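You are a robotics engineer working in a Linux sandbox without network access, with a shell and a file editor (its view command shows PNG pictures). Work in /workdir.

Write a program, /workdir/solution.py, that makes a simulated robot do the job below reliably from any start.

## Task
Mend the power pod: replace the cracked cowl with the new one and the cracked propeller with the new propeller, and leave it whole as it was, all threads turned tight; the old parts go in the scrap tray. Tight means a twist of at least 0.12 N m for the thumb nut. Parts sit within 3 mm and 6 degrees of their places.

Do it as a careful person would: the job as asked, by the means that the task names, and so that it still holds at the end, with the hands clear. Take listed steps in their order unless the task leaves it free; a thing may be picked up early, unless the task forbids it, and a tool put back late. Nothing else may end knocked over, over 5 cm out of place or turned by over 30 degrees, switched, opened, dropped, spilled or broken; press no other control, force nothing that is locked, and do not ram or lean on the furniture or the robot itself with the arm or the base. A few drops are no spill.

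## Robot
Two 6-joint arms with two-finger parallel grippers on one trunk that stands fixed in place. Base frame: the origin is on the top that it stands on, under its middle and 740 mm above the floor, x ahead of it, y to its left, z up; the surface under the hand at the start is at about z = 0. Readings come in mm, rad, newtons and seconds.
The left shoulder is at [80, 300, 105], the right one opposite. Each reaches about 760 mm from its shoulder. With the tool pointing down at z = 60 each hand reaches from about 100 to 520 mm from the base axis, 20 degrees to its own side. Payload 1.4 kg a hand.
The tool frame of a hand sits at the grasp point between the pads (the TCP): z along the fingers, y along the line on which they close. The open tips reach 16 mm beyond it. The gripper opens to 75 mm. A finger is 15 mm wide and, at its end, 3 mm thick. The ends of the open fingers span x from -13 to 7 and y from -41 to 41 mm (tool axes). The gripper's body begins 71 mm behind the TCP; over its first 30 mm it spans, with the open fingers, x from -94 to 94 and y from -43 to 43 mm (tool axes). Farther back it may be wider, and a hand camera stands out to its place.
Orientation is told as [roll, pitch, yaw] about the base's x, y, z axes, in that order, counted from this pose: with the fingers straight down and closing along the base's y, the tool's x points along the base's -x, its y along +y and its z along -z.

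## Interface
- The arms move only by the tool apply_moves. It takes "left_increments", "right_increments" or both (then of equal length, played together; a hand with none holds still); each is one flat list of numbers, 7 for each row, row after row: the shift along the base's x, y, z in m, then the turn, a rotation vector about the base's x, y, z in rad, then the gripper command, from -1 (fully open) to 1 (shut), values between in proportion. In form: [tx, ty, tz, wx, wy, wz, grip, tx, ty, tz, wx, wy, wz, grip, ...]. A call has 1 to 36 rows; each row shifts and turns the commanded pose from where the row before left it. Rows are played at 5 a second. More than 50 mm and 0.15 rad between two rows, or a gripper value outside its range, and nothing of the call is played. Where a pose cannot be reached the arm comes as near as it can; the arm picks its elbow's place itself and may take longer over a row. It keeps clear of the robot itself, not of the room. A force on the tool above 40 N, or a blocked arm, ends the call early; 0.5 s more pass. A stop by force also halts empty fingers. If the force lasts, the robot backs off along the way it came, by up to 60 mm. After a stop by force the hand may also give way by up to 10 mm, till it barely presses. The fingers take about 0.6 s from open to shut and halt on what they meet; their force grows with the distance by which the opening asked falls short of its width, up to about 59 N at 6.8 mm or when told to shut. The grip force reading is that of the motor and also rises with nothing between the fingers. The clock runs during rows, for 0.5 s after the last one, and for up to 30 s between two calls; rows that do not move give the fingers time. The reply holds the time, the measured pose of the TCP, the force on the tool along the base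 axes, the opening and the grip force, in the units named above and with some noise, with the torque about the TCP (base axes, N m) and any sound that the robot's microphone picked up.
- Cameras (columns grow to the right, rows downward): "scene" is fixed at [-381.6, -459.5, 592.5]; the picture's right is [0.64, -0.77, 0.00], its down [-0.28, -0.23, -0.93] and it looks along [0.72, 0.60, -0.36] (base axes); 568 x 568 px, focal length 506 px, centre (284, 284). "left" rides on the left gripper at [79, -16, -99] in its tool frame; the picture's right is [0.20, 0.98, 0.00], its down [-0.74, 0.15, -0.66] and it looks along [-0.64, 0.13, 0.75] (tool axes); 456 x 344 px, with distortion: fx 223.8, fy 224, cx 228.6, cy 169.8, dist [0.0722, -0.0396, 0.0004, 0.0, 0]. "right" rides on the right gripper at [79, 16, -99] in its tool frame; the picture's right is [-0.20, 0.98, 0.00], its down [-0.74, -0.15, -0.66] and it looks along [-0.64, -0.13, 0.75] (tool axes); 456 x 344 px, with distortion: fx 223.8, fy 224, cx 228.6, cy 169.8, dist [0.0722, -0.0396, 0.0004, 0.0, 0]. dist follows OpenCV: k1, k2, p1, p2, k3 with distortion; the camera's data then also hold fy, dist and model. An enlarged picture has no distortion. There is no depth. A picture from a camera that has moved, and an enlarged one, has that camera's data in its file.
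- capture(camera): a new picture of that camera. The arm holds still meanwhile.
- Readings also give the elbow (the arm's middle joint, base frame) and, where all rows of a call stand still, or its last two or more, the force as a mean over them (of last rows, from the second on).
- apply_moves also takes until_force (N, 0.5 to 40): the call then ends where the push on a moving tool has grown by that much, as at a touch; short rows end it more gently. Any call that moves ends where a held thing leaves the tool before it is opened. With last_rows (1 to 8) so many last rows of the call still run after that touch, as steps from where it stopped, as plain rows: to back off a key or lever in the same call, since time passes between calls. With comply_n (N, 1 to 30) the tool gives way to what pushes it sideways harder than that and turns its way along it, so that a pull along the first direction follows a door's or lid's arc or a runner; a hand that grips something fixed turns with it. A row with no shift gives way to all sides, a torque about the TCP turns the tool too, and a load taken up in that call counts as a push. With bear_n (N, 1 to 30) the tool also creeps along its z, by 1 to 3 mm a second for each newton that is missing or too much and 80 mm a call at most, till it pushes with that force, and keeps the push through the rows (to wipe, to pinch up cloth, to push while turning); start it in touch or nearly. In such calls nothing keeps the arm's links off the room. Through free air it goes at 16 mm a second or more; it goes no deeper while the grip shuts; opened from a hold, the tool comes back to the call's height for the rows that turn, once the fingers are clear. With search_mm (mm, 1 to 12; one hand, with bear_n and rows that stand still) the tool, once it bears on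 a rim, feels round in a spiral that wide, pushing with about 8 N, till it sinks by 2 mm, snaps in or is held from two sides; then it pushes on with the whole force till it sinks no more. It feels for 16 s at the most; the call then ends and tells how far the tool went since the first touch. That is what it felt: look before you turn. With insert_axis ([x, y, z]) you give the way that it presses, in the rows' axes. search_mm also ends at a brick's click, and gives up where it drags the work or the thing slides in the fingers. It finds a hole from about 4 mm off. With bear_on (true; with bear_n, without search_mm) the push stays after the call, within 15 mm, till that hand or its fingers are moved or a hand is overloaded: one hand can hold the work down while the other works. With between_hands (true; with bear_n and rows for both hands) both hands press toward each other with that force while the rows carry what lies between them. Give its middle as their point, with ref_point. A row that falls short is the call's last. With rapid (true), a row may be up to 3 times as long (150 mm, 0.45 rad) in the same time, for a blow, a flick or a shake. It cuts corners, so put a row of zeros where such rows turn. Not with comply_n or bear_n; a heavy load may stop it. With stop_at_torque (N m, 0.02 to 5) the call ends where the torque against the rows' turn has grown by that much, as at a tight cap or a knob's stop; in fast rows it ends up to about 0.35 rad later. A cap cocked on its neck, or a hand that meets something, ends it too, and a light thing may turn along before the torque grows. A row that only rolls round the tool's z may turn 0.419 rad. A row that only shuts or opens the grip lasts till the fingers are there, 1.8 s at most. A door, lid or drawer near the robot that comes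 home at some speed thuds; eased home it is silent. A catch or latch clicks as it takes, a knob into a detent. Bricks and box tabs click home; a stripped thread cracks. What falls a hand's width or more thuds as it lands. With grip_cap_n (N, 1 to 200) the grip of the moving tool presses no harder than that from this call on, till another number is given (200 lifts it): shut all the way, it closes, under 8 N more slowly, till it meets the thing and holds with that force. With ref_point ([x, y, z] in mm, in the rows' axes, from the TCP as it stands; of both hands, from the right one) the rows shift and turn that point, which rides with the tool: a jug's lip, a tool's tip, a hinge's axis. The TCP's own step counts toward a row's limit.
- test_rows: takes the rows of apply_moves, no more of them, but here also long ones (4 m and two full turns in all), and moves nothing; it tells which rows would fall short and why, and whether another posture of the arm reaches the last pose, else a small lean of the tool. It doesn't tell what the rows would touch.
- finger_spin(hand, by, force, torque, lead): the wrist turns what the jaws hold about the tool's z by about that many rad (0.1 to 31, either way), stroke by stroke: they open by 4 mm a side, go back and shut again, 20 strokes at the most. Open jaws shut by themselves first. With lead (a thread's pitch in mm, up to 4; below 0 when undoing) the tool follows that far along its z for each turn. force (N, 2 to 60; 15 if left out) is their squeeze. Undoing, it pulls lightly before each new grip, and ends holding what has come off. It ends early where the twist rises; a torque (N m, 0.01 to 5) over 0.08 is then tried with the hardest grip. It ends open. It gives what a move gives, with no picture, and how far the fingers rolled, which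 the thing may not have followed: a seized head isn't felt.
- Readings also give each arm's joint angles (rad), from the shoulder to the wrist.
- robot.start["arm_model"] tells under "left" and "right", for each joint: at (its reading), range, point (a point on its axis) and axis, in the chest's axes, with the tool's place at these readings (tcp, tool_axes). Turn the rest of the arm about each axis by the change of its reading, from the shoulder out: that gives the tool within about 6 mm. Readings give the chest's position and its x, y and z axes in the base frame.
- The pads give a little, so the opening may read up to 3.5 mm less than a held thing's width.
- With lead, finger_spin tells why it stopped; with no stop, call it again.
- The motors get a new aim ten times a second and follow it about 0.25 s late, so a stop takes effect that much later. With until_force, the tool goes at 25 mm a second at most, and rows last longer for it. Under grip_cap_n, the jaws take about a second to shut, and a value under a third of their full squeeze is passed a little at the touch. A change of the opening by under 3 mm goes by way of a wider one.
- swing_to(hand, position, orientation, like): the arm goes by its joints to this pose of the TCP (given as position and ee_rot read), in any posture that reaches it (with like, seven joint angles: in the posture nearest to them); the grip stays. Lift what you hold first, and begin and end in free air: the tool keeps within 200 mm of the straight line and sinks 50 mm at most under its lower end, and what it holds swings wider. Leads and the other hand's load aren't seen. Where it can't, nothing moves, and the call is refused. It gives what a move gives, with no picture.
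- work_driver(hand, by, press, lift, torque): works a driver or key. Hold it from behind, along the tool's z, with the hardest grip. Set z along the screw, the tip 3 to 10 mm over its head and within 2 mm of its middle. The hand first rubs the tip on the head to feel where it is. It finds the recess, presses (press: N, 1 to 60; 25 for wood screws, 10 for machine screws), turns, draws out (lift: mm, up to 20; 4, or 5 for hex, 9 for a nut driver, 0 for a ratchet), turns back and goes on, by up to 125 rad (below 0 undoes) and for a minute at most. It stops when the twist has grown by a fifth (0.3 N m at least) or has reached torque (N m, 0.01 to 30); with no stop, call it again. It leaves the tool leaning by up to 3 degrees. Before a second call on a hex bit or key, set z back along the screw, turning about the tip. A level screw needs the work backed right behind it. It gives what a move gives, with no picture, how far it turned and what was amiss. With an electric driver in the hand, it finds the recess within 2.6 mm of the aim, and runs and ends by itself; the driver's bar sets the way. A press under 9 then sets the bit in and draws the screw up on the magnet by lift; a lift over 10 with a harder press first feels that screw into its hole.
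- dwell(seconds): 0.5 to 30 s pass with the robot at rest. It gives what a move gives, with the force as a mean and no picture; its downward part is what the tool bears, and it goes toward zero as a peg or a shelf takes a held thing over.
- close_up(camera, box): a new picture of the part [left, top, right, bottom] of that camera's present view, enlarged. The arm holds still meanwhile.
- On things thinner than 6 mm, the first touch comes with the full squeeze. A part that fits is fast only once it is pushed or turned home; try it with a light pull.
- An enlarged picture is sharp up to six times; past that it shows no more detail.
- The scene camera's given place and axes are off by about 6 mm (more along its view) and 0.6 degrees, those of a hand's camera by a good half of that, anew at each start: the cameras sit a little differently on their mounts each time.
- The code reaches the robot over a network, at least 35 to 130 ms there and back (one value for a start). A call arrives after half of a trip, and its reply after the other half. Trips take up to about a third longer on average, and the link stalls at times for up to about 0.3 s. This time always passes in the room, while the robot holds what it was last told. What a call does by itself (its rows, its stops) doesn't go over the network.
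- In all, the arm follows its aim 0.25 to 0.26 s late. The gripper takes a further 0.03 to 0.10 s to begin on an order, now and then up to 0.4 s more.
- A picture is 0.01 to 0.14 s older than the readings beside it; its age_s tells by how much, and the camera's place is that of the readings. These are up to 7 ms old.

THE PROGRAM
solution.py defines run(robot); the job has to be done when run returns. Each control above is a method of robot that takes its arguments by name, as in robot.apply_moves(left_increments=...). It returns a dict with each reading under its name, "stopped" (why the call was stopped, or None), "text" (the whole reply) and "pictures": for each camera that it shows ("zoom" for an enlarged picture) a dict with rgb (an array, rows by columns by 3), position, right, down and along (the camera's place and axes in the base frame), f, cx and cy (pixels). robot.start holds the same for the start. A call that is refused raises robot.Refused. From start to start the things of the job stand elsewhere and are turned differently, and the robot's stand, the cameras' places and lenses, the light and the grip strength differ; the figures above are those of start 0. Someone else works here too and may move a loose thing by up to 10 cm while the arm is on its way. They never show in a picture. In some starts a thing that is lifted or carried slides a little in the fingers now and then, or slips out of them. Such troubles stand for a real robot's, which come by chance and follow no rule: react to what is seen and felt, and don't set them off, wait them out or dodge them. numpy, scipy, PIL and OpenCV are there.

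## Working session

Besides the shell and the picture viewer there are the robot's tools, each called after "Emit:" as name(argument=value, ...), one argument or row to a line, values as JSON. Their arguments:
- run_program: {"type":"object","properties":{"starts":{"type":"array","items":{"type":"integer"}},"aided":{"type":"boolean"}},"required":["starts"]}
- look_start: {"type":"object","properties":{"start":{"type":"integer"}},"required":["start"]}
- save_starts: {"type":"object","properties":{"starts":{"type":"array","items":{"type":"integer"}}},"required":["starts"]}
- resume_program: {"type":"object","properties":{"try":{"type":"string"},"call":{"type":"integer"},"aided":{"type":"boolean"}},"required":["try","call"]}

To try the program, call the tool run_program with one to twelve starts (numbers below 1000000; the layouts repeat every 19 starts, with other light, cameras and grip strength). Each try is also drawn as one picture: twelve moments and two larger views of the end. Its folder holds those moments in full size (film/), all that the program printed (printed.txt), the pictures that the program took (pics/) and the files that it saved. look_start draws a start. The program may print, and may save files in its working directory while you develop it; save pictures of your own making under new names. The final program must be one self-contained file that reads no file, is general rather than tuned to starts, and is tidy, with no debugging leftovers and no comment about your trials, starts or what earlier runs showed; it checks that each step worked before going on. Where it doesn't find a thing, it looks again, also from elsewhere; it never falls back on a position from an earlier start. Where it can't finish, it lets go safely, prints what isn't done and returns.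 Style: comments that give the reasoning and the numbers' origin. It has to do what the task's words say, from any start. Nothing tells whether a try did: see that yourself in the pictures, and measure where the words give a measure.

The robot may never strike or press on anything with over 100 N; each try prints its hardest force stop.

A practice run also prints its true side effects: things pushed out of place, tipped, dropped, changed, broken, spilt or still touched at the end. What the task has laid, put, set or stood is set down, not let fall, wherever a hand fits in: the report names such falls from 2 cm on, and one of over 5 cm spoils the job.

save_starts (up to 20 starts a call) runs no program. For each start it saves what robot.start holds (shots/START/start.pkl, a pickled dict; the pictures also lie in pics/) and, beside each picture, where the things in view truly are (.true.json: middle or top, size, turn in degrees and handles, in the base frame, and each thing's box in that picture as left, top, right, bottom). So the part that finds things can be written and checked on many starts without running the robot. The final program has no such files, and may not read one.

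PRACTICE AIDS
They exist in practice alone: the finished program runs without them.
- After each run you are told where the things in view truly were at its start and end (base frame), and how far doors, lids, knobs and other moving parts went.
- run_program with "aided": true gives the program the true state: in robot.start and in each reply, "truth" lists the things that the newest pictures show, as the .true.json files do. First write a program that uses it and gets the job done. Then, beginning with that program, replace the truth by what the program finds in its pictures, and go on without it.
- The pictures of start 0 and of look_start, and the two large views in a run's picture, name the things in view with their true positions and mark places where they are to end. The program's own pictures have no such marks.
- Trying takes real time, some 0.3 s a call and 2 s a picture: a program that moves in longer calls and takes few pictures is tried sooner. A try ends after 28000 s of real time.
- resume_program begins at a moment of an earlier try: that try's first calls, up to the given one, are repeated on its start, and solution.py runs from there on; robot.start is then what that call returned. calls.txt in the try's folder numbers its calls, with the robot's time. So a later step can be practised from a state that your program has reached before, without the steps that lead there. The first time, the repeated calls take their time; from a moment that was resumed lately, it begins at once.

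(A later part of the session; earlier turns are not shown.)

```bash
cd /workdir/dev; cat src/30_vision.py src/40_arm.py
```

```text
# ------------------------------------------------------------------ vision

Fit = namedtuple("Fit", "pose share count information")


class View:
    """A picture and the pose of its camera (x right, y down, z along the sight)."""

    def __init__(self, picture, pose=None):
        self.rgb = picture["rgb"].astype(np.float32)
        self.size = np.array(self.rgb.shape[1::-1])
        self.focal = np.array([picture["f"], picture.get("fy", picture["f"])])
        self.middle = np.array([picture["cx"], picture["cy"]])
        self.distortion = np.array(picture.get("dist", np.zeros(5)), float)
        self.told = frame_of(picture["position"], [picture["right"], picture["down"], picture["along"]])
        self.pose = self.told if pose is None else pose
        self.blockers = []
        self.leniency = 0.0         # how much an edge counts that goes against its cue

    @property
    def eye(self):
        return self.pose[:3, 3]

    def pixels(self, points):
        local = carry(inverse(self.pose), points)
        flat = local[..., :2] / np.maximum(local[..., 2:], 1.0)
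        # The lens polynomial turns back far outside the picture, so it is held there.
        square = np.minimum((flat ** 2).sum(-1, keepdims=True), 1.8)
        return self.middle + self.focal * flat * (1 + self.distortion[0] * square + self.distortion[1] * square ** 2)

    def rays(self, pixels):
        bent = flat = (np.asarray(pixels, float) - self.middle) / self.focal
        for _ in range(5):
            square = (flat ** 2).sum(-1, keepdims=True)
            flat = bent / (1 + self.distortion[0] * square + self.distortion[1] * square ** 2)
        return unit(np.concatenate([flat, np.ones_like(flat[..., :1])], -1) @ self.pose[:3, :3].T)

    def at_height(self, pixels, height):
        rays = self.rays(pixels)
        return self.eye + rays * (height - self.eye[2]) / np.minimum(rays[..., 2:], -0.02)

    def within(self, pixels, border=3):
        return ((pixels > border) & (pixels < self.size - border)).all(-1)

    def colours(self, pixels):
        # Pixel centres lie at half numbers.
        return cv2.remap(self.rgb, (pixels - 0.5).astype(np.float32), None, cv2.INTER_LINEAR,
                         borderMode=cv2.BORDER_REPLICATE)

    def scale(self, point):
        """Pixels a millimetre at that point."""
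        return self.focal[0] / max((point - self.eye) @ self.pose[:3, 2], 20.0)

    def visible(self, points, others=()):
        seen = self.within(self.pixels(points))
        for body, pose in [*self.blockers, *others]:
            if seen.any():
                seen[seen] = ~hides(body, pose, points[seen], self.eye, 0.8)
        return seen

    def outline(self, body, pose, others=()):
        """The body's edge points that show, placed in the room."""
        rows = placed_edges(pose, body.edges(carry(inverse(pose), self.eye)))
        rows = rows[self.visible(rows[:, :3], others)]
        return rows[~hides(body, pose, rows[:, :3], self.eye, -0.3)] if len(rows) else rows

    def normals(self, rows):
        pixels = self.pixels(rows[:, :3])
        along, out = (self.pixels(rows[:, :3] + 0.1 * rows[:, k:k + 3]) - pixels for k in (3, 6))
        normals = unit(along[:, ::-1] * (1, -1))
        return pixels, normals * np.where((normals * out).sum(1) < 0, -1, 1)[:, None]

    def find_edges(self, pixels, normals, cues, width):
        """For each point the offset of the likeliest edge along its normal, and a weight from 0 to 1."""
        steps = np.arange(-np.ceil(width) - 4, np.ceil(width) + 4.1, 0.5)
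        across = pixels[:, None] + steps[:, None] * normals[:, None]
        along = (normals[:, ::-1] * (1, -1))[:, None]
        colours = sum(self.colours(across + k * along) for k in (-1, 0, 1)) / 3
        change = -2 * gaussian_filter1d(colours, 1.6, axis=1, order=1)
        strength = norm(change)
        score = self.edge_score(change / (gaussian_filter1d(colours, 2, axis=1) + 25), cues[:, None])
        peak = np.zeros(strength.shape, bool)
        peak[:, 1:-1] = (strength[:, 1:-1] >= strength[:, :-2]) & (strength[:, 1:-1] > strength[:, 2:])
        # Changes under 2 % a pixel are grain; from 10 % on, all edges count alike.
        weight = np.where(peak & (score > 0.02) & (abs(steps) <= width), np.tanh(score / 0.1), 0)
        best = (weight * np.exp(-0.5 * (steps / width) ** 2)).argmax(1).clip(1, len(steps) - 2)
        index = np.arange(len(pixels))
        before, top, after = (strength[index, best + k] for k in (-1, 0, 1))
        fraction = np.clip(0.25 * (before - after) / np.minimum(before - 2 * top + after, -1e-6), -0.5, 0.5)
        return steps[best] + fraction, weight[index, best]

    def edge_score(self, change, cues):
        strength = norm(change)
        return np.where(cues.any(-1), np.maximum((change * cues).sum(-1), self.leniency * strength), 0.7 * strength)


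def rough_places(view, body, pose, others, reach, count):
    """Slide the outline over the picture, up to reach mm each way; the best few poses and the step in pixels."""
    rows = view.outline(body, pose, others)
    if len(rows) < 10:
        return [], 0
    centre = centre_of(body, pose)
    scale, distance = view.scale(centre), norm(centre - view.eye)
    step = max(1.5, min(reach * scale / 9, 6.0))
    picture = np.log(cv2.GaussianBlur(view.rgb, (0, 0), 0.7 * step) + 25)
    slopes = [cv2.Sobel(picture, -1, 1 - k, k) * step / 8 for k in (0, 1)]
    rows = rows[::1 + len(rows) // 130]
    pixels, normals = view.normals(rows)
    middle = view.pixels(centre)
    span = np.arange(-int(reach * scale / step), int(reach * scale / step) + 1) * step
    shifts = np.stack(np.meshgrid(span, span), -1).reshape(-1, 2)
    size = max(norm(pixels - middle).max(), 10.0)
    half = min(int(min(reach, 15.0) / distance * size / (1.5 * step) + 0.5), 3)
    found = []
    for growth in 1 + np.arange(-half, half + 1) * 1.5 * step / size:
        spots = middle + (pixels - middle) * growth + shifts[:, None]
        u, v = np.moveaxis(spots.astype(int).clip(0, view.size - 1), -1, 0)
        change = -(slopes[0][v, u] * normals[:, :1] + slopes[1][v, u] * normals[:, 1:])
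        scores = (np.tanh(view.edge_score(change, rows[:, 9:]) / 0.15) * view.within(spots)).sum(1)
        found += [(scores[k], shifts[k], growth) for k in np.argsort(-scores)[:12 * count]]
    chosen = []
    for _, shift, growth in sorted(found, key=lambda entry: -entry[0]):
        if len(chosen) < count and all(norm(shift - other) > 2.5 * step for other, _ in chosen):
            chosen.append((shift, growth))
    return [frame(view.eye + view.rays(middle + shift) * distance / growth - centre) @ pose
            for shift, growth in chosen], step


def refine(view, body, pose, guess, prior, others, widths):
    """Gauss-Newton on the distances to the picture's edges, in ever narrower bands, with outliers played down."""
    for width in widths:
        rows = view.outline(body, pose, others)
        if len(rows) < 10:
            return Fit(pose, 0.0, 0, np.zeros((6, 6)))
        pixels, normals = view.normals(rows)
        offsets, weights = view.find_edges(pixels, normals, rows[:, 9:], width)
        pull = np.stack([((view.pixels(rows[:, :3] + 0.1 * axis) - pixels) * normals).sum(1) / 0.1
                         for axis in (X, Y, Z)], 1)
        jacobian = np.hstack([pull, np.cross(rows[:, :3] - pose[:3, 3], pull)])
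        strayed, step = difference(pose, guess), np.zeros(6)
        for round_ in range(5):
            misses = offsets - jacobian @ step
            trust = weights / (1 + (misses / (width / (1.5 if round_ == 0 else 3.5))) ** 2) ** 2
            # Neighbouring points err alike, so each counts as good to one pixel only.
            information = jacobian.T @ (trust[:, None] * jacobian)
            step = np.linalg.solve(information + prior, jacobian.T @ (trust * offsets) - prior @ strayed)
        pose = stepped(pose, step)
    near = max(1.0, 0.2 * view.scale(pose[:3, 3]))
    hits = np.minimum(2.5 * weights, 1) * (abs(offsets - jacobian @ step) < near)
    return Fit(pose, hits.mean(), hits.sum(), information)


def track(view, body, guess, slack, lean, turn=None, others=(), tries=3):
    """Fit a body's pose to a picture, from a guess good to slack mm, lean rad of tilt and turn rad about its z.

    The fit's share is the part of the visible outline that lies on an edge of the picture."""
    axis = guess[:3, 2]
    prior = np.zeros((6, 6))
    prior[:3, :3] = np.eye(3) * (2 / slack) ** 2
    prior[3:, 3:] = (np.eye(3) - np.outer(axis, axis)) / lean ** 2 + np.outer(axis, axis) / (turn or 1e-4) ** 2
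    starts, step = rough_places(view, body, guess, others, slack, tries)
    widths = (2.5 * step + 1, 1.6 * step + 1, 3.5, 2.5, 2)
    return best([Fit(guess, 0.0, 0, np.zeros((6, 6))), *(refine(view, body, pose, guess, prior, others, widths) for pose in starts)])


def best(fits):
    return max(fits, key=lambda fit: fit.share * fit.count)


class Camera:
    """Each camera has a colour cast of its own, so it learns the table's colour and tells things by the difference."""
    TABLE = np.array(list(product(range(100, 401, 15), range(-630, 631, 15), [0.0])))

    def __init__(self, robot, name):
        self.robot, self.name = robot, name
        self.lens = View(robot.start["pictures"][name])
        self.table_tints = np.zeros((0, 3))

    def shoot(self, points):
        """A picture, enlarged to these points of the room if any are given and lie in view."""
        reply = None
        if points is not None:
            pixels, size = self.lens.pixels(points), self.lens.size
            low, high = np.maximum(pixels.min(0) - 4, 0), np.minimum(pixels.max(0) + 4, size)
            half = np.maximum((high - low) / 2, size / 12)          # past six times no more detail shows
            middle = np.clip((low + high) / 2, half, size - half)
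            if (high - low).min() > 4:
                reply = self.robot.close_up(camera=self.name, box=np.r_[middle - half, middle + half].tolist())
        reply = reply or self.robot.capture(camera=self.name)
        return View(next(iter(reply["pictures"].values())))

    def tints(self, view):
        """log(R/G), log(G/B) and log(G) of each pixel of a whole picture, less those of the table."""
        tints = np.log(cv2.GaussianBlur(view.rgb, (0, 0), 0.8) + 6) @ np.array([[1, 0, 0], [-1, 1, 1], [0, -1, 0]])
        u, v = view.pixels(self.TABLE[view.visible(self.TABLE)]).astype(int).T
        self.table_tints = np.vstack([self.table_tints, tints[v, u]])
        return tints - (np.median(self.table_tints, 0) if len(self.table_tints) else np.median(tints, (0, 1)))


class SceneCamera(Camera):
    def __init__(self, robot):
        super().__init__(robot, "scene")

    def look(self, points=None):
        view = self.shoot(points)
        view.pose = frame(self.lens.eye - view.eye) @ view.told
        return view


def patches(view, tints, bounds):
    """The pixels of each connected patch whose tint lies within the bounds, largest first; the hand is left out."""
    mask = ((tints > bounds[:, 0]) & (tints < bounds[:, 1])).all(-1)
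    coarse = np.stack(np.meshgrid(*(np.arange(2, side, 4) for side in view.size)), -1)
    behind = view.eye + 400 * view.rays(coarse.reshape(-1, 2))
    for body, pose in view.blockers:
        hand = hides(body, pose, behind, view.eye, 2.0).reshape(coarse.shape[:2]).astype(np.uint8)
        mask &= cv2.resize(hand, mask.shape[::-1], interpolation=cv2.INTER_NEAREST) == 0
    _, labels, stats, _ = cv2.connectedComponentsWithStats(mask.astype(np.uint8))
    order = [k for k in np.argsort(-stats[:, cv2.CC_STAT_AREA]) if k and stats[k, cv2.CC_STAT_AREA] >= 12]
    return [np.argwhere(labels == k)[:, ::-1] + 0.5 for k in order[:30]]


# --------------------------------------------------------------------- arm

Sighting = namedtuple("Sighting", "joints stand root")


class Arm(Camera):
    """One arm, moved in true poses.

    The motors' readings miss the true pose by several degrees, but smoothly: by an offset
    at each joint and a shift of the whole arm. These errors are fitted to the sightings
    of the stand, and all moves go through the fitted model."""

    # Spreads of the errors: joint offsets, shift of the tool, tilt of the foot, sag of shoulder
    # and elbow, turn and remaining shift of the camera on its mount.
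    SPREADS = np.r_[np.array([1.0, 1.5, 1.5, 4.0, 3.0, 3.0]) * DEG, [10.0] * 3, [0.2 * DEG] * 2, [0.5 * DEG] * 2,
                    [0.4 * DEG] * 3, [0.3] * 3]
    OPEN = 75.0
    CRUISE = 195.0              # of the tool on long ways: what it holds then passes 25 mm over the shaft
    LEANS = np.arange(0, 50, 2.5) * DEG
    STOP_MARGIN = 0.03          # rad kept from each joint's end: the aim leads the reading by up to 0.02

    def __init__(self, robot, side):
        super().__init__(robot, side)
        model = robot.start["arm_model"][side]
        chest = np.array(robot.start["chest position"])
        self.used = [k for k, axis in enumerate(model["axis"]) if np.any(axis)]
        self.at = np.array(model["at"])[self.used]
        self.limits = np.array(model["range"])[self.used]
        self.points = np.array(model["point"])[self.used] + chest
        self.axes = unit(np.array(model["axis"])[self.used])
        self.first_tool = frame_of(model["tcp"] + chest, model["tool_axes"])
        self.foot = self.points[0] * (1, 1, 0)
        self.told_mount = inverse(self.first_tool) @ self.lens.told
        self.mount = self.told_mount
        self.sightings = []
        self.pivot = self.at
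        self.set_errors(np.zeros(len(self.SPREADS)))
        self.opening = self.OPEN
        self.held = self.grasp = None           # the thing in the fingers, and its pose in the tool frame
        self.heard = []
        self.read(robot.start)
        self.aim = self.joints

    def read(self, reply):
        self.heard += [reply["heard"]] if "heard" in reply else []
        self.joints = np.array(reply[self.name + "_joint angles"])[self.used]
        self.gap = reply[self.name + "_finger_gap"]
        self.force = np.array(reply[self.name + "_force"])
        self.torque = np.array(reply[self.name + "_torque"])

    # The model

    def chain(self, joints):
        """The tool's pose at these angles, and its Jacobian."""
        pose, axes, points = np.eye(4), np.empty((6, 3)), np.empty((6, 3))
        for k in range(6):
            axes[k], points[k] = pose[:3, :3] @ self.axes[k], carry(pose, self.points[k])
            pose = pose @ about(self.points[k], self.axes[k] * (joints[k] - self.at[k]))
        pose = pose @ self.first_tool
        return pose, np.vstack([np.cross(axes, pose[:3, 3] - points).T, axes.T])

    def set_errors(self, errors):
        self.errors = errors
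        self.local = self.room = np.eye(4)
        told = self.chain(self.pivot)[0][:3, 3]
        off = self.true_pose(self.pivot)[:3, 3]
        self.room = about(off, np.r_[errors[9:11], 0], told - off + errors[6:9])
        self.camera = about(Z * Fingers.TIP, errors[13:16], errors[16:19]) @ self.mount

    def true_joints(self, joints):
        # The sag follows how far the upper arm and the forearm reach out.
        upper, fore = np.sin(joints[1]), np.sin(joints[1] + joints[2])
        return joints + self.errors[:6] + np.r_[0, self.errors[11] * (upper + fore - 1.3), self.errors[12] * (fore - 1), 0, 0, 0]

    def true_pose(self, joints):
        return self.local @ self.room @ self.chain(self.true_joints(joints))[0]

    @property
    def pose(self):
        return self.true_pose(self.joints)

    def solve(self, goal, joints=None, told=False, margin=STOP_MARGIN):
        """The angles that bring the tool to a true pose, or None if it is out of reach."""
        if joints is None:
            joints = self.seed(goal)
        goal = goal if told else inverse(self.local @ self.room) @ goal
        for _ in range(25):
            pose, jacobian = self.chain(joints if told else self.true_joints(joints))
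            miss = difference(goal, pose)
            if norm(miss[:3]) < 0.01 and norm(miss[3:]) < 5e-5:
                return joints if told or min((joints - self.limits[:, 0]).min(), (self.limits[:, 1] - joints).min()) > margin else None
            step = np.linalg.lstsq(jacobian, miss, rcond=1e-9)[0]
            joints = joints + step * min(1.0, 0.5 / abs(step).max())
        return None

    def seed(self, goal):
        """An elbow-up posture that faces the goal."""
        swing = self.azimuth(goal[:3, 3])
        roll = wrap(yaw_of(goal) - swing)
        return np.array([swing * self.axes[0, 2], 0.4, 1.4, 1.3, np.pi / 2, roll * np.sign(self.axes[5, 2])])

    def azimuth(self, point):
        return bearing(point - self.foot)

    def reaches(self, goals, spare=0.025):
        return all(self.solve(goal, margin=self.STOP_MARGIN + spare) is not None for goal in goals)

    def leaning(self, pose, lean):
        return about(pose[:3, 3], -lean * heading(self.azimuth(pose[:3, 3]) + np.pi / 2)) @ pose

    def at_height(self, pose, height):
        """The same pose at another height. The wrist cannot point straight down high up, so it leans out as it must."""
        pose = lifted(pose, height - pose[2, 3])
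        for lean in self.LEANS:
            if self.reaches([self.leaning(pose, lean)]):
                return self.leaning(pose, lean)
        raise Trouble(f"the {self.name} hand does not reach {np.round(pose[:3, 3])}")

    def facing(self, target, height=CRUISE, lean=0.0, turn=0.0, angle=22 * DEG):
        """A pose from which the camera sees the target that angle off the fingers' way; they hide all past 32 degrees."""
        for more in self.LEANS:
            pose = self.leaning(frame(target, tool_axes(self.azimuth(target) + turn, 0)), lean + more)
            sight, eye = pose[:3, :3] @ (-np.sin(angle), 0, np.cos(angle)), pose[:3, :3] @ self.camera[:3, 3]
            place = target - eye + sight * (height + eye[2] - target[2]) / min(sight[2], -0.3)
            ahead = heading(self.azimuth(target))
            pose[:3, 3] = (place + ahead * max(160 - (place - self.foot) @ ahead, 0)) * (1, 1, 0) + height * Z
            if self.reaches([pose]):
                return pose
        raise Trouble(f"the {self.name} hand finds no place to look at {np.round(target)}")

    def clear_of_itself(self, goal, opening):
        """Near its foot the hand may meet the arm's own base; the robot tells, for a pose 6 mm nearer still."""
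        if norm((goal[:3, 3] - self.foot)[:2]) > 260:
            return True
        joints = self.solve(frame(-6 * heading(self.azimuth(goal[:3, 3]))) @ goal)
        if joints is None:
            return False
        reply = self.robot.test_rows(**{self.name + "_increments": self.row(self.joints, joints, opening)})
        return not any("would fall short" in key for key in reply)

    def calibrate(self, stand, free_stand=False):
        """Fit the errors to all sightings, and the stand's place with them if it is not known yet."""
        def stand_at(values):
            return about(stand[:3, 3], values[-1] * Z, np.r_[values[-3:-1], 0]) @ stand if free_stand else stand

        def misses(scaled):
            values = scaled * spreads
            self.set_errors(values[:len(self.SPREADS)])
            return np.concatenate([seen.root @ difference(seen.stand, inverse(self.true_pose(seen.joints) @ self.camera)
                                                          @ stand_at(values)) for seen in self.sightings] + [scaled])

        spreads = np.r_[self.SPREADS, [100.0, 100.0, 1.0] if free_stand else []]
        scaled = least_squares(misses, np.zeros(len(spreads)), max_nfev=8).x
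        if len(self.sightings) > 3:         # enough of them to outvote a bad one
            scaled = least_squares(misses, scaled, loss="soft_l1", f_scale=2.0, max_nfev=10).x
        misses(scaled)
        return stand_at(scaled * spreads)

    def note_sighting(self, view, fit):
        """Keep a fit of the stand, in the camera's axes, weighted by how well it and the model can be trusted."""
        to_camera = np.kron(np.eye(2), view.pose[:3, :3].T)
        spread = to_camera @ np.linalg.inv(fit.information + 1e-4 * np.eye(6)) @ to_camera.T
        spread += np.diag([0.3] * 3 + [0.1 * DEG] * 3) ** 2
        self.sightings.append(Sighting(self.joints, inverse(view.pose) @ fit.pose,
                                       np.linalg.cholesky(np.linalg.inv(spread)).T))

    # The camera

    def look(self, points=None):
        self.lens.pose = self.pose @ self.camera
        view = self.shoot(points)
        # The picture tells the camera's place more finely than the rounded joint readings do.
        fine = self.solve(view.told @ inverse(self.told_mount), self.joints, told=True)
        self.joints = self.joints if fine is None else fine
        view.pose = self.pose @ self.camera
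        view.blockers = [(Fingers(self.gap), self.pose)] + ([(self.held.body, self.pose @ self.grasp)] if self.held else [])
        return view

    def find_mount(self):
        """The open fingers' outlines tell where the camera sits on the hand."""
        fingers = Fingers(self.OPEN)
        view = self.look(carry(self.pose, [(0, -52, 26), (0, 52, 26), (6, -58, -25), (6, 58, -25), (-25, 0, -10)]))
        view.blockers = []
        fit = track(view, fingers, self.pose, 11, 1e-4)
        if fit.share > 0.7:
            self.mount = inverse(fit.pose) @ self.pose @ self.mount
            self.set_errors(self.errors)
        return fit.share > 0.7

    # Moves

    def row(self, since, to, opening):
        step = difference(self.chain(to)[0], self.chain(since)[0])
        return np.r_[step[:3] / 1000, step[3:], 1 - 2 * opening / self.OPEN].tolist()

    def play(self, postures, openings=None, **options):
        """Send the arm through these postures, a row each; tells why it stopped early, if it did."""
        openings = [self.opening] * len(postures) if openings is None else openings
        rows = list(map(self.row, [self.aim, *postures], postures, openings))
        for first in range(0, len(rows), 36):
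            try:
                reply = self.robot.apply_moves(**{self.name + "_increments": sum(rows[first:first + 36], [])}, **options)
            except self.robot.Refused as refusal:
                self.aim = self.joints
                raise Trouble(f"a move of the {self.name} hand was refused ({refusal})")
            self.read(reply)
            self.opening = openings[:first + 36][-1]
            stop = reply["stopped"] or next((key for key in reply if "out of reach" in key), None)
            if stop:
                self.aim = self.joints
                return stop
        self.aim = postures[-1]
        return None

    def follow(self, postures, openings=None, **options):
        stop = self.play(postures, openings, **options)
        if stop:
            raise Trouble(f"the {self.name} hand was stopped ({stop})")

    def path(self, goals, pace, joints=None, turn=0.12):
        """Postures along straight lines through the goals, pace mm and turn rad apart at most."""
        postures, joints = [], self.aim if joints is None else joints
        for goal in goals:
            start = self.true_pose(joints)
            way = difference(goal, start)
            count = max(1, int(np.ceil(max(norm(way[:3]) / pace, norm(way[3:]) / turn))))
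            for k in range(1, count + 1):
                joints = self.solve(stepped(start, way * k / count), joints, margin=0.0)
                if joints is None:
                    raise Trouble(f"the {self.name} hand does not reach {np.round(goal[:3, 3])}")
                postures.append(joints)
        return postures

    def push(self, *goals, pace=4.0):
        """Move the aim only: where something holds the hand back, the soft joints press on it, about 1 N a mm."""
        postures = self.path(goals, pace)
        self.follow(postures + postures[-1:])

    def move(self, *goals, pace=15.0):
        """Move through free air. The step is reckoned from the reading, so the lag of the joints drops out."""
        self.aim = self.joints
        self.push(*goals, pace=pace)

    def travel(self, goal, opening=None):
        """Up to the cruising height, along the joints so as to curve round the arm's foot, and down to the goal."""
        self.aim, start = self.joints, self.pose
        up = self.path([self.at_height(start, max(self.CRUISE, start[2, 3]))], 25)
        over = self.solve(self.at_height(goal, max(self.CRUISE, goal[2, 3])))
        poses = [self.chain(joints)[0] for joints in np.linspace(up[-1], over, 9)]
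        steps = np.array(list(map(difference, poses[1:], poses)))
        count = int(np.ceil(8 * max(norm(steps[:, :3]).max() / 32, norm(steps[:, 3:]).max() / 0.13, 0.1)))
        down = self.path([goal], 25, over)
        rest = [*np.linspace(up[-1], over, count + 1)[1:], *down, down[-1]]
        self.follow(up + rest, [self.opening] * len(up) + [self.opening if opening is None else opening] * len(rest))

    def touch_down(self, goal):
        """Go down through a pose till something holds the hand back by 2.5 mm; tells how far over the pose that is."""
        for depth in (4, 8, 12, 16):
            self.push(lifted(goal, -depth))
            over = self.pose[2, 3] - goal[2, 3]
            if over + depth > 2.5:
                return over
        raise Trouble(f"the {self.name} hand met nothing to rest on")

    def grip(self, opening):
        self.follow([self.aim], [opening])
```

```bash
cd /workdir/dev; cat src/50_bench.py
```

```text
# -------------------------------------------------------------------- bench

POD, TABLE, SCRAP, HAND = "on the pod", "on the table", "in the scrap tray", "in the hand"

# Bounds of log(R/G), log(G/B) and log(G) over those of the wooden table, as sampled from pictures of the parts.
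RED = (0.7, 9), (-0.6, 0.2), (-3, 0.5)
ORANGE = (0.3, 0.95), (0.25, 9), (-2.5, 0.6)
YELLOW = (-0.25, 0.22), (0.75, 9), (-1.2, 9)
BRASS = (-0.15, 0.4), (0.25, 1.3), (-2, 0.5)
GREEN = (-9, -0.4), (-0.25, 0.4), (-1.5, 1)
WHITE = (-0.4, -0.08), (-0.8, -0.15), (-0.4, 9)
GREY = (-0.4, -0.08), (-0.8, -0.13), (-1.2, 1)
BLACK = (-0.4, -0.08), (-0.8, -0.13), (-3, -0.5)


class Thing:
    """A loose thing: how it looks, how it is gripped, and where it is."""

    def __init__(self, name, body, tint, place, seat=0.0, level=1.5, floor=0.0):
        self.name, self.body, self.tint, self.place = name, body, np.array(tint), place
        self.seat = seat            # the height of its foot on the pod
        self.level = level          # how far over its foot the fingertips grip it
        self.floor = floor          # the height of what it lies on
        self.pose = None

    @property
    def flat(self):
        return self.level < 5

    @property
    def opening(self):
        """Of the fingers round it. Those round a hub stay narrow enough to land on the propeller's rest, 32 mm wide."""
        return self.body.width + (9 if isinstance(self.body, Propeller) else 16)

    @property
    def headroom(self):
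        """How far the hand rises from its grip till the fingertips are clear of it and the camera sees it whole."""
        return max(30, self.body.height - self.level + 10)

    def fills(self, gap):
        """Under the full squeeze the gap reads about 1.5 mm less than the part is wide."""
        return abs(2 * self.body.radius_at(self.level) - 1.5 - gap) < 2.5

    def __str__(self):
        return self.name


class Bench:
    """What is known of the things on the table, and the looking that keeps it true."""

    # Views of the stand that calibrate an arm: height, lean, turn, and angle off the fingers' way.
    SIGHTINGS = [(210, 8, 0, 26), (170, 0, 0, 38), (190, 20, 0, 18), (190, 10, 45, 24), (190, 10, -45, 24), (180, 0, 0, 32)]
    # Places to look at when a thing is sought; each view spans about 500 by 250 mm of the table.
    SURVEY = np.array(list(product((210, 350, 480), (-480, -240, 0, 240, 480), [0.0])))

    def __init__(self, robot):
        self.scene = SceneCamera(robot)
        self.arms = [Arm(robot, "left"), Arm(robot, "right")]
        self.arm = None             # the one at work
        self.stand = None
        # The cone is gripped over the blades, a cowl low enough to be on its straight wall.
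        self.cone = Thing("cone", CONE, WHITE, POD, seat=99.0, level=12.5)
        self.nut = Thing("thumb nut", NUT, BRASS, POD, seat=114.0, level=3.0)
        self.washer = Thing("washer", WASHER, GREY, POD, seat=108.0)
        self.old_propeller = Thing("cracked propeller", OLD_PROPELLER, GREY, POD, seat=99.0)
        self.backplate = Thing("backplate", BACKPLATE, BLACK, POD, seat=91.0)
        self.old_cowl = Thing("cracked cowl", OLD_COWL, RED, POD, seat=36.0, level=18.0)
        self.new_cowl = Thing("new cowl", NEW_COWL, YELLOW, TABLE, seat=36.0, level=18.0)
        self.new_propeller = Thing("new propeller", NEW_PROPELLER, ORANGE, TABLE, seat=99.0, level=2.5, floor=15.0)
        self.tray = Thing("scrap tray", TRAY, GREEN, TABLE)
        self.things = [self.cone, self.nut, self.washer, self.old_propeller, self.backplate, self.old_cowl,
                       self.new_cowl, self.new_propeller, self.tray]

    def seated(self, thing, yaw=None):
        """A part's pose on the pod. The blades lie along the stand, as in the leaflet's view from above."""
        return upright(self.stand[:3, 3] + thing.seat * Z, yaw_of(self.stand) if yaw is None else yaw)

    def pod(self):
        """The pod as it stands, in the stand's frame, without the blades, which may have turned."""
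        parts = [(thing.body, frame(thing.seat * Z)) for thing in self.things
                 if thing.place == POD and not isinstance(thing.body, Propeller)]
        return Group([(STAND, frame()), *MOTOR, *SHAFT, *parts])

    def bodies(self, but=None, places=(POD, TABLE, SCRAP)):
        found = [(thing.body, thing.pose) for thing in self.things
                 if thing is not but and thing.pose is not None and thing.place in places]
        if self.stand is not None and POD in places:
            found += [(body, self.stand @ pose) for body, pose in [(STAND, frame()), *MOTOR, *SHAFT]]
        return found

    # The arms

    def arms_for(self, *points):
        return sorted(self.arms, key=lambda arm: max(norm((point - arm.foot)[:2]) for point in points))

    def use(self, arm):
        """Only one arm works at a time; the other waits on its own side."""
        if self.arm not in (None, arm):
            self.withdraw()
        self.arm = arm
        if self.stand is not None and not arm.sightings:
            self.calibrate()

    def withdraw(self):
        arm = self.arm
        aside = np.sign(arm.foot[1]) * 25 * DEG
        arm.travel(arm.at_height(frame(arm.foot + 210 * heading(aside), tool_axes(aside, 0)), arm.CRUISE), arm.OPEN)

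    def calibrate(self):
        """Sight the stand from several sides. The first arm to do so also settles where the stand is."""
        arm, mounted = self.arm, False
        first = not any(other.sightings for other in self.arms)
        for height, *angles in self.SIGHTINGS * 2:
            goal = arm.facing(self.stand[:3, 3] + 40 * Z, height, *np.radians(angles))
            arm.move(goal, pace=25) if arm.sightings else arm.travel(goal, arm.OPEN)
            mounted = mounted or arm.find_mount()
            pod = self.pod()
            view = arm.look(corners_of(pod, self.stand, 5 if arm.sightings else 45))
            if arm.sightings:
                fit = track(view, pod, self.stand, 10, 1.5 * DEG, 1.5 * DEG)
            else:
                # The wrist's readings may be off by up to 10 degrees, which tilts and turns the whole view.
                across = heading(arm.azimuth(self.stand[:3, 3]) + np.pi / 2)
                guesses = [about(self.stand[:3, 3] + 50 * Z, (pitch * across + turn * Z) * DEG) @ self.stand
                           for pitch in (-6, 0, 6) for turn in (-7, 0, 7)]
                fit = best(track(view, pod, guess, 60, 4 * DEG, 4 * DEG, tries=1) for guess in guesses)
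            if fit.share > 0.5:
                arm.note_sighting(view, fit)
                self.stand = arm.calibrate(self.stand, first)
            if len(arm.sightings) == len(self.SIGHTINGS):
                return
        arm.sightings = []
        raise Trouble(f"the {arm.name} hand's camera does not make out the pod")

    def sight_pod(self):
        """Take out what error the arm's model has left, here at the pod."""
        arm = self.arm
        view = arm.look(carry(self.stand, list(product((-45, 45), (-48, 48), (10, 150)))))
        blades = [(thing.body, thing.pose) for thing in (self.old_propeller, self.new_propeller) if thing.place == POD]
        fit = track(view, self.pod(), self.stand, 5, 0.3 * DEG, 0.3 * DEG, blades, tries=2)
        if fit.share > 0.45:
            arm.local = self.stand @ inverse(fit.pose) @ arm.local

    # Finding things

    def examine(self, camera, thing, guess, slack):
        """Take a close-up of where the thing should be; its pose if it is there, else None."""
        body = thing.body
        view = camera.look(corners_of(body, guess, slack))
        turns = np.arange(12) * body.period / 12 if body.period else [0.0]
        fit = best(track(view, body, guess @ upright((0, 0, 0), turn), slack, 0.7 * DEG, 6 * DEG if body.period else None,
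                         self.bodies(but=thing), tries=1 if body.period else 3) for turn in turns)
        # A single straight edge would fit well and yet leave the place open.
        if fit.share < 0.55 or fit.count < 20 or np.linalg.eigvalsh(fit.information[:2, :2])[0] < 0.3:
            return None
        middle = centre_of(body, fit.pose)
        sight = middle - view.eye
        # From afar the size in the picture tells the distance less well than the known height does.
        shift = sight * (guess[2, 3] - fit.pose[2, 3]) / sight[2] if norm(sight) > 260 else 0
        return upright(fit.pose[:3, 3] + shift, yaw_of(guess) + wrap(yaw_of(fit.pose) - yaw_of(guess), np.pi))

    def likely_places(self, camera, thing):
        """Rough poses for the patches of the thing's colour and size in a whole picture."""
        view, body, places = camera.look(), thing.body, []
        for pixels in patches(view, camera.tints(view), thing.tint):
            spots = view.at_height(pixels, thing.floor + body.high[2] / 2)
            middle = spots.mean(0)
            size = norm(np.ptp(pixels, axis=0)) / view.scale(middle) / norm(body.high - body.low)
            if 0.2 < size < 1.6 and middle[0] > 0 and min(norm((middle - arm.foot)[:2]) for arm in self.arms) < 640:
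                long_way = np.linalg.eigh(np.cov(spots[:, :2].T))[1][:, 1]
                places.append(upright(np.r_[middle[:2], thing.floor], bearing(long_way) - np.pi / 2))
        if thing.pose is not None:
            places.sort(key=lambda pose: norm(pose[:3, 3] - thing.pose[:3, 3]))
        return places[:4]

    def outlooks(self, thing):
        """The cameras to look for a thing with, each put in its place first: nearest to where it last was, then all over."""
        last = None if thing.pose is None else thing.pose[:3, 3] * (1, 1, 0)
        if last is not None and self.arm:
            yield self.aimed_at(last)
        yield self.scene
        around = last if last is not None else self.SURVEY.mean(0) if self.stand is None else self.stand[:3, 3]
        for target in sorted(self.SURVEY, key=lambda target: norm(target - around)):
            if not self.arm or (norm(target - self.arm.foot) > 540 and not self.arm.held):
                self.use(self.arms_for(target)[0])
            if norm(target - self.arm.foot) <= 540:
                yield self.aimed_at(target)
        yield self.scene

    def aimed_at(self, target):
        arm = self.arm
        arm.travel(arm.facing(target), None if arm.held else arm.OPEN)
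        return arm

    def search(self, thing):
        for camera in self.outlooks(thing):
            for guess in self.likely_places(camera, thing):
                pose = self.examine(camera, thing, guess, np.clip(norm(thing.body.high) / 2, 15, 50))
                if pose is not None:
                    return self.note(thing, pose)
        raise Trouble(f"the {thing} is nowhere to be seen")

    def note(self, thing, pose):
        if thing is self.tray and thing.pose is not None:
            pose = upright(pose[:3, 3], yaw_of(thing.pose) + wrap(yaw_of(pose) - yaw_of(thing.pose), np.pi))
            for scrap in self.things:
                if scrap.place == SCRAP:
                    scrap.pose = pose @ inverse(thing.pose) @ scrap.pose
        thing.pose = pose

    def in_tray(self, point):
        return box_distance(carry(inverse(self.tray.pose), point) * (1, 1, 0), TRAY.high[:2], TRAY.height) < 0

    def take_stock(self):
        """Find the pod, calibrate the nearer arm on it, and find the new parts and the tray."""
        pod = Thing("pod", self.pod(), RED, TABLE)
        self.search(pod)
        self.stand = pod.pose
        self.use(self.arms_for(self.stand[:3, 3])[0])
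        for thing in self.things:
            if thing.place == POD:
                thing.pose = self.seated(thing)
        # The scene camera is off by a centimetre or two; the stand, now well known, tells by how much.
        seen = self.examine(self.scene, pod, self.stand, 30)
        if seen is not None:
            self.scene.lens.pose = frame(self.stand[:3, 3] - seen[:3, 3]) @ self.scene.lens.pose
        for thing in (self.new_cowl, self.new_propeller, self.tray):
            self.search(thing)

    def is_bare(self, spot, radius):
        """Whether the hand's camera shows nothing but table round a spot."""
        view = self.arm.look()
        tints = self.arm.tints(view)
        points = spot + np.array([(x, y, 0) for x, y in product(np.linspace(-radius, radius, 21), repeat=2)
                                  if np.hypot(x, y) <= radius])
        u, v = view.pixels(points[view.visible(points)]).astype(int).T
        other = (abs(tints[v, u]) > (0.13, 0.18, 1.0)).any(1)
        return len(other) > 0.3 * len(points) and other.mean() < 0.04
```

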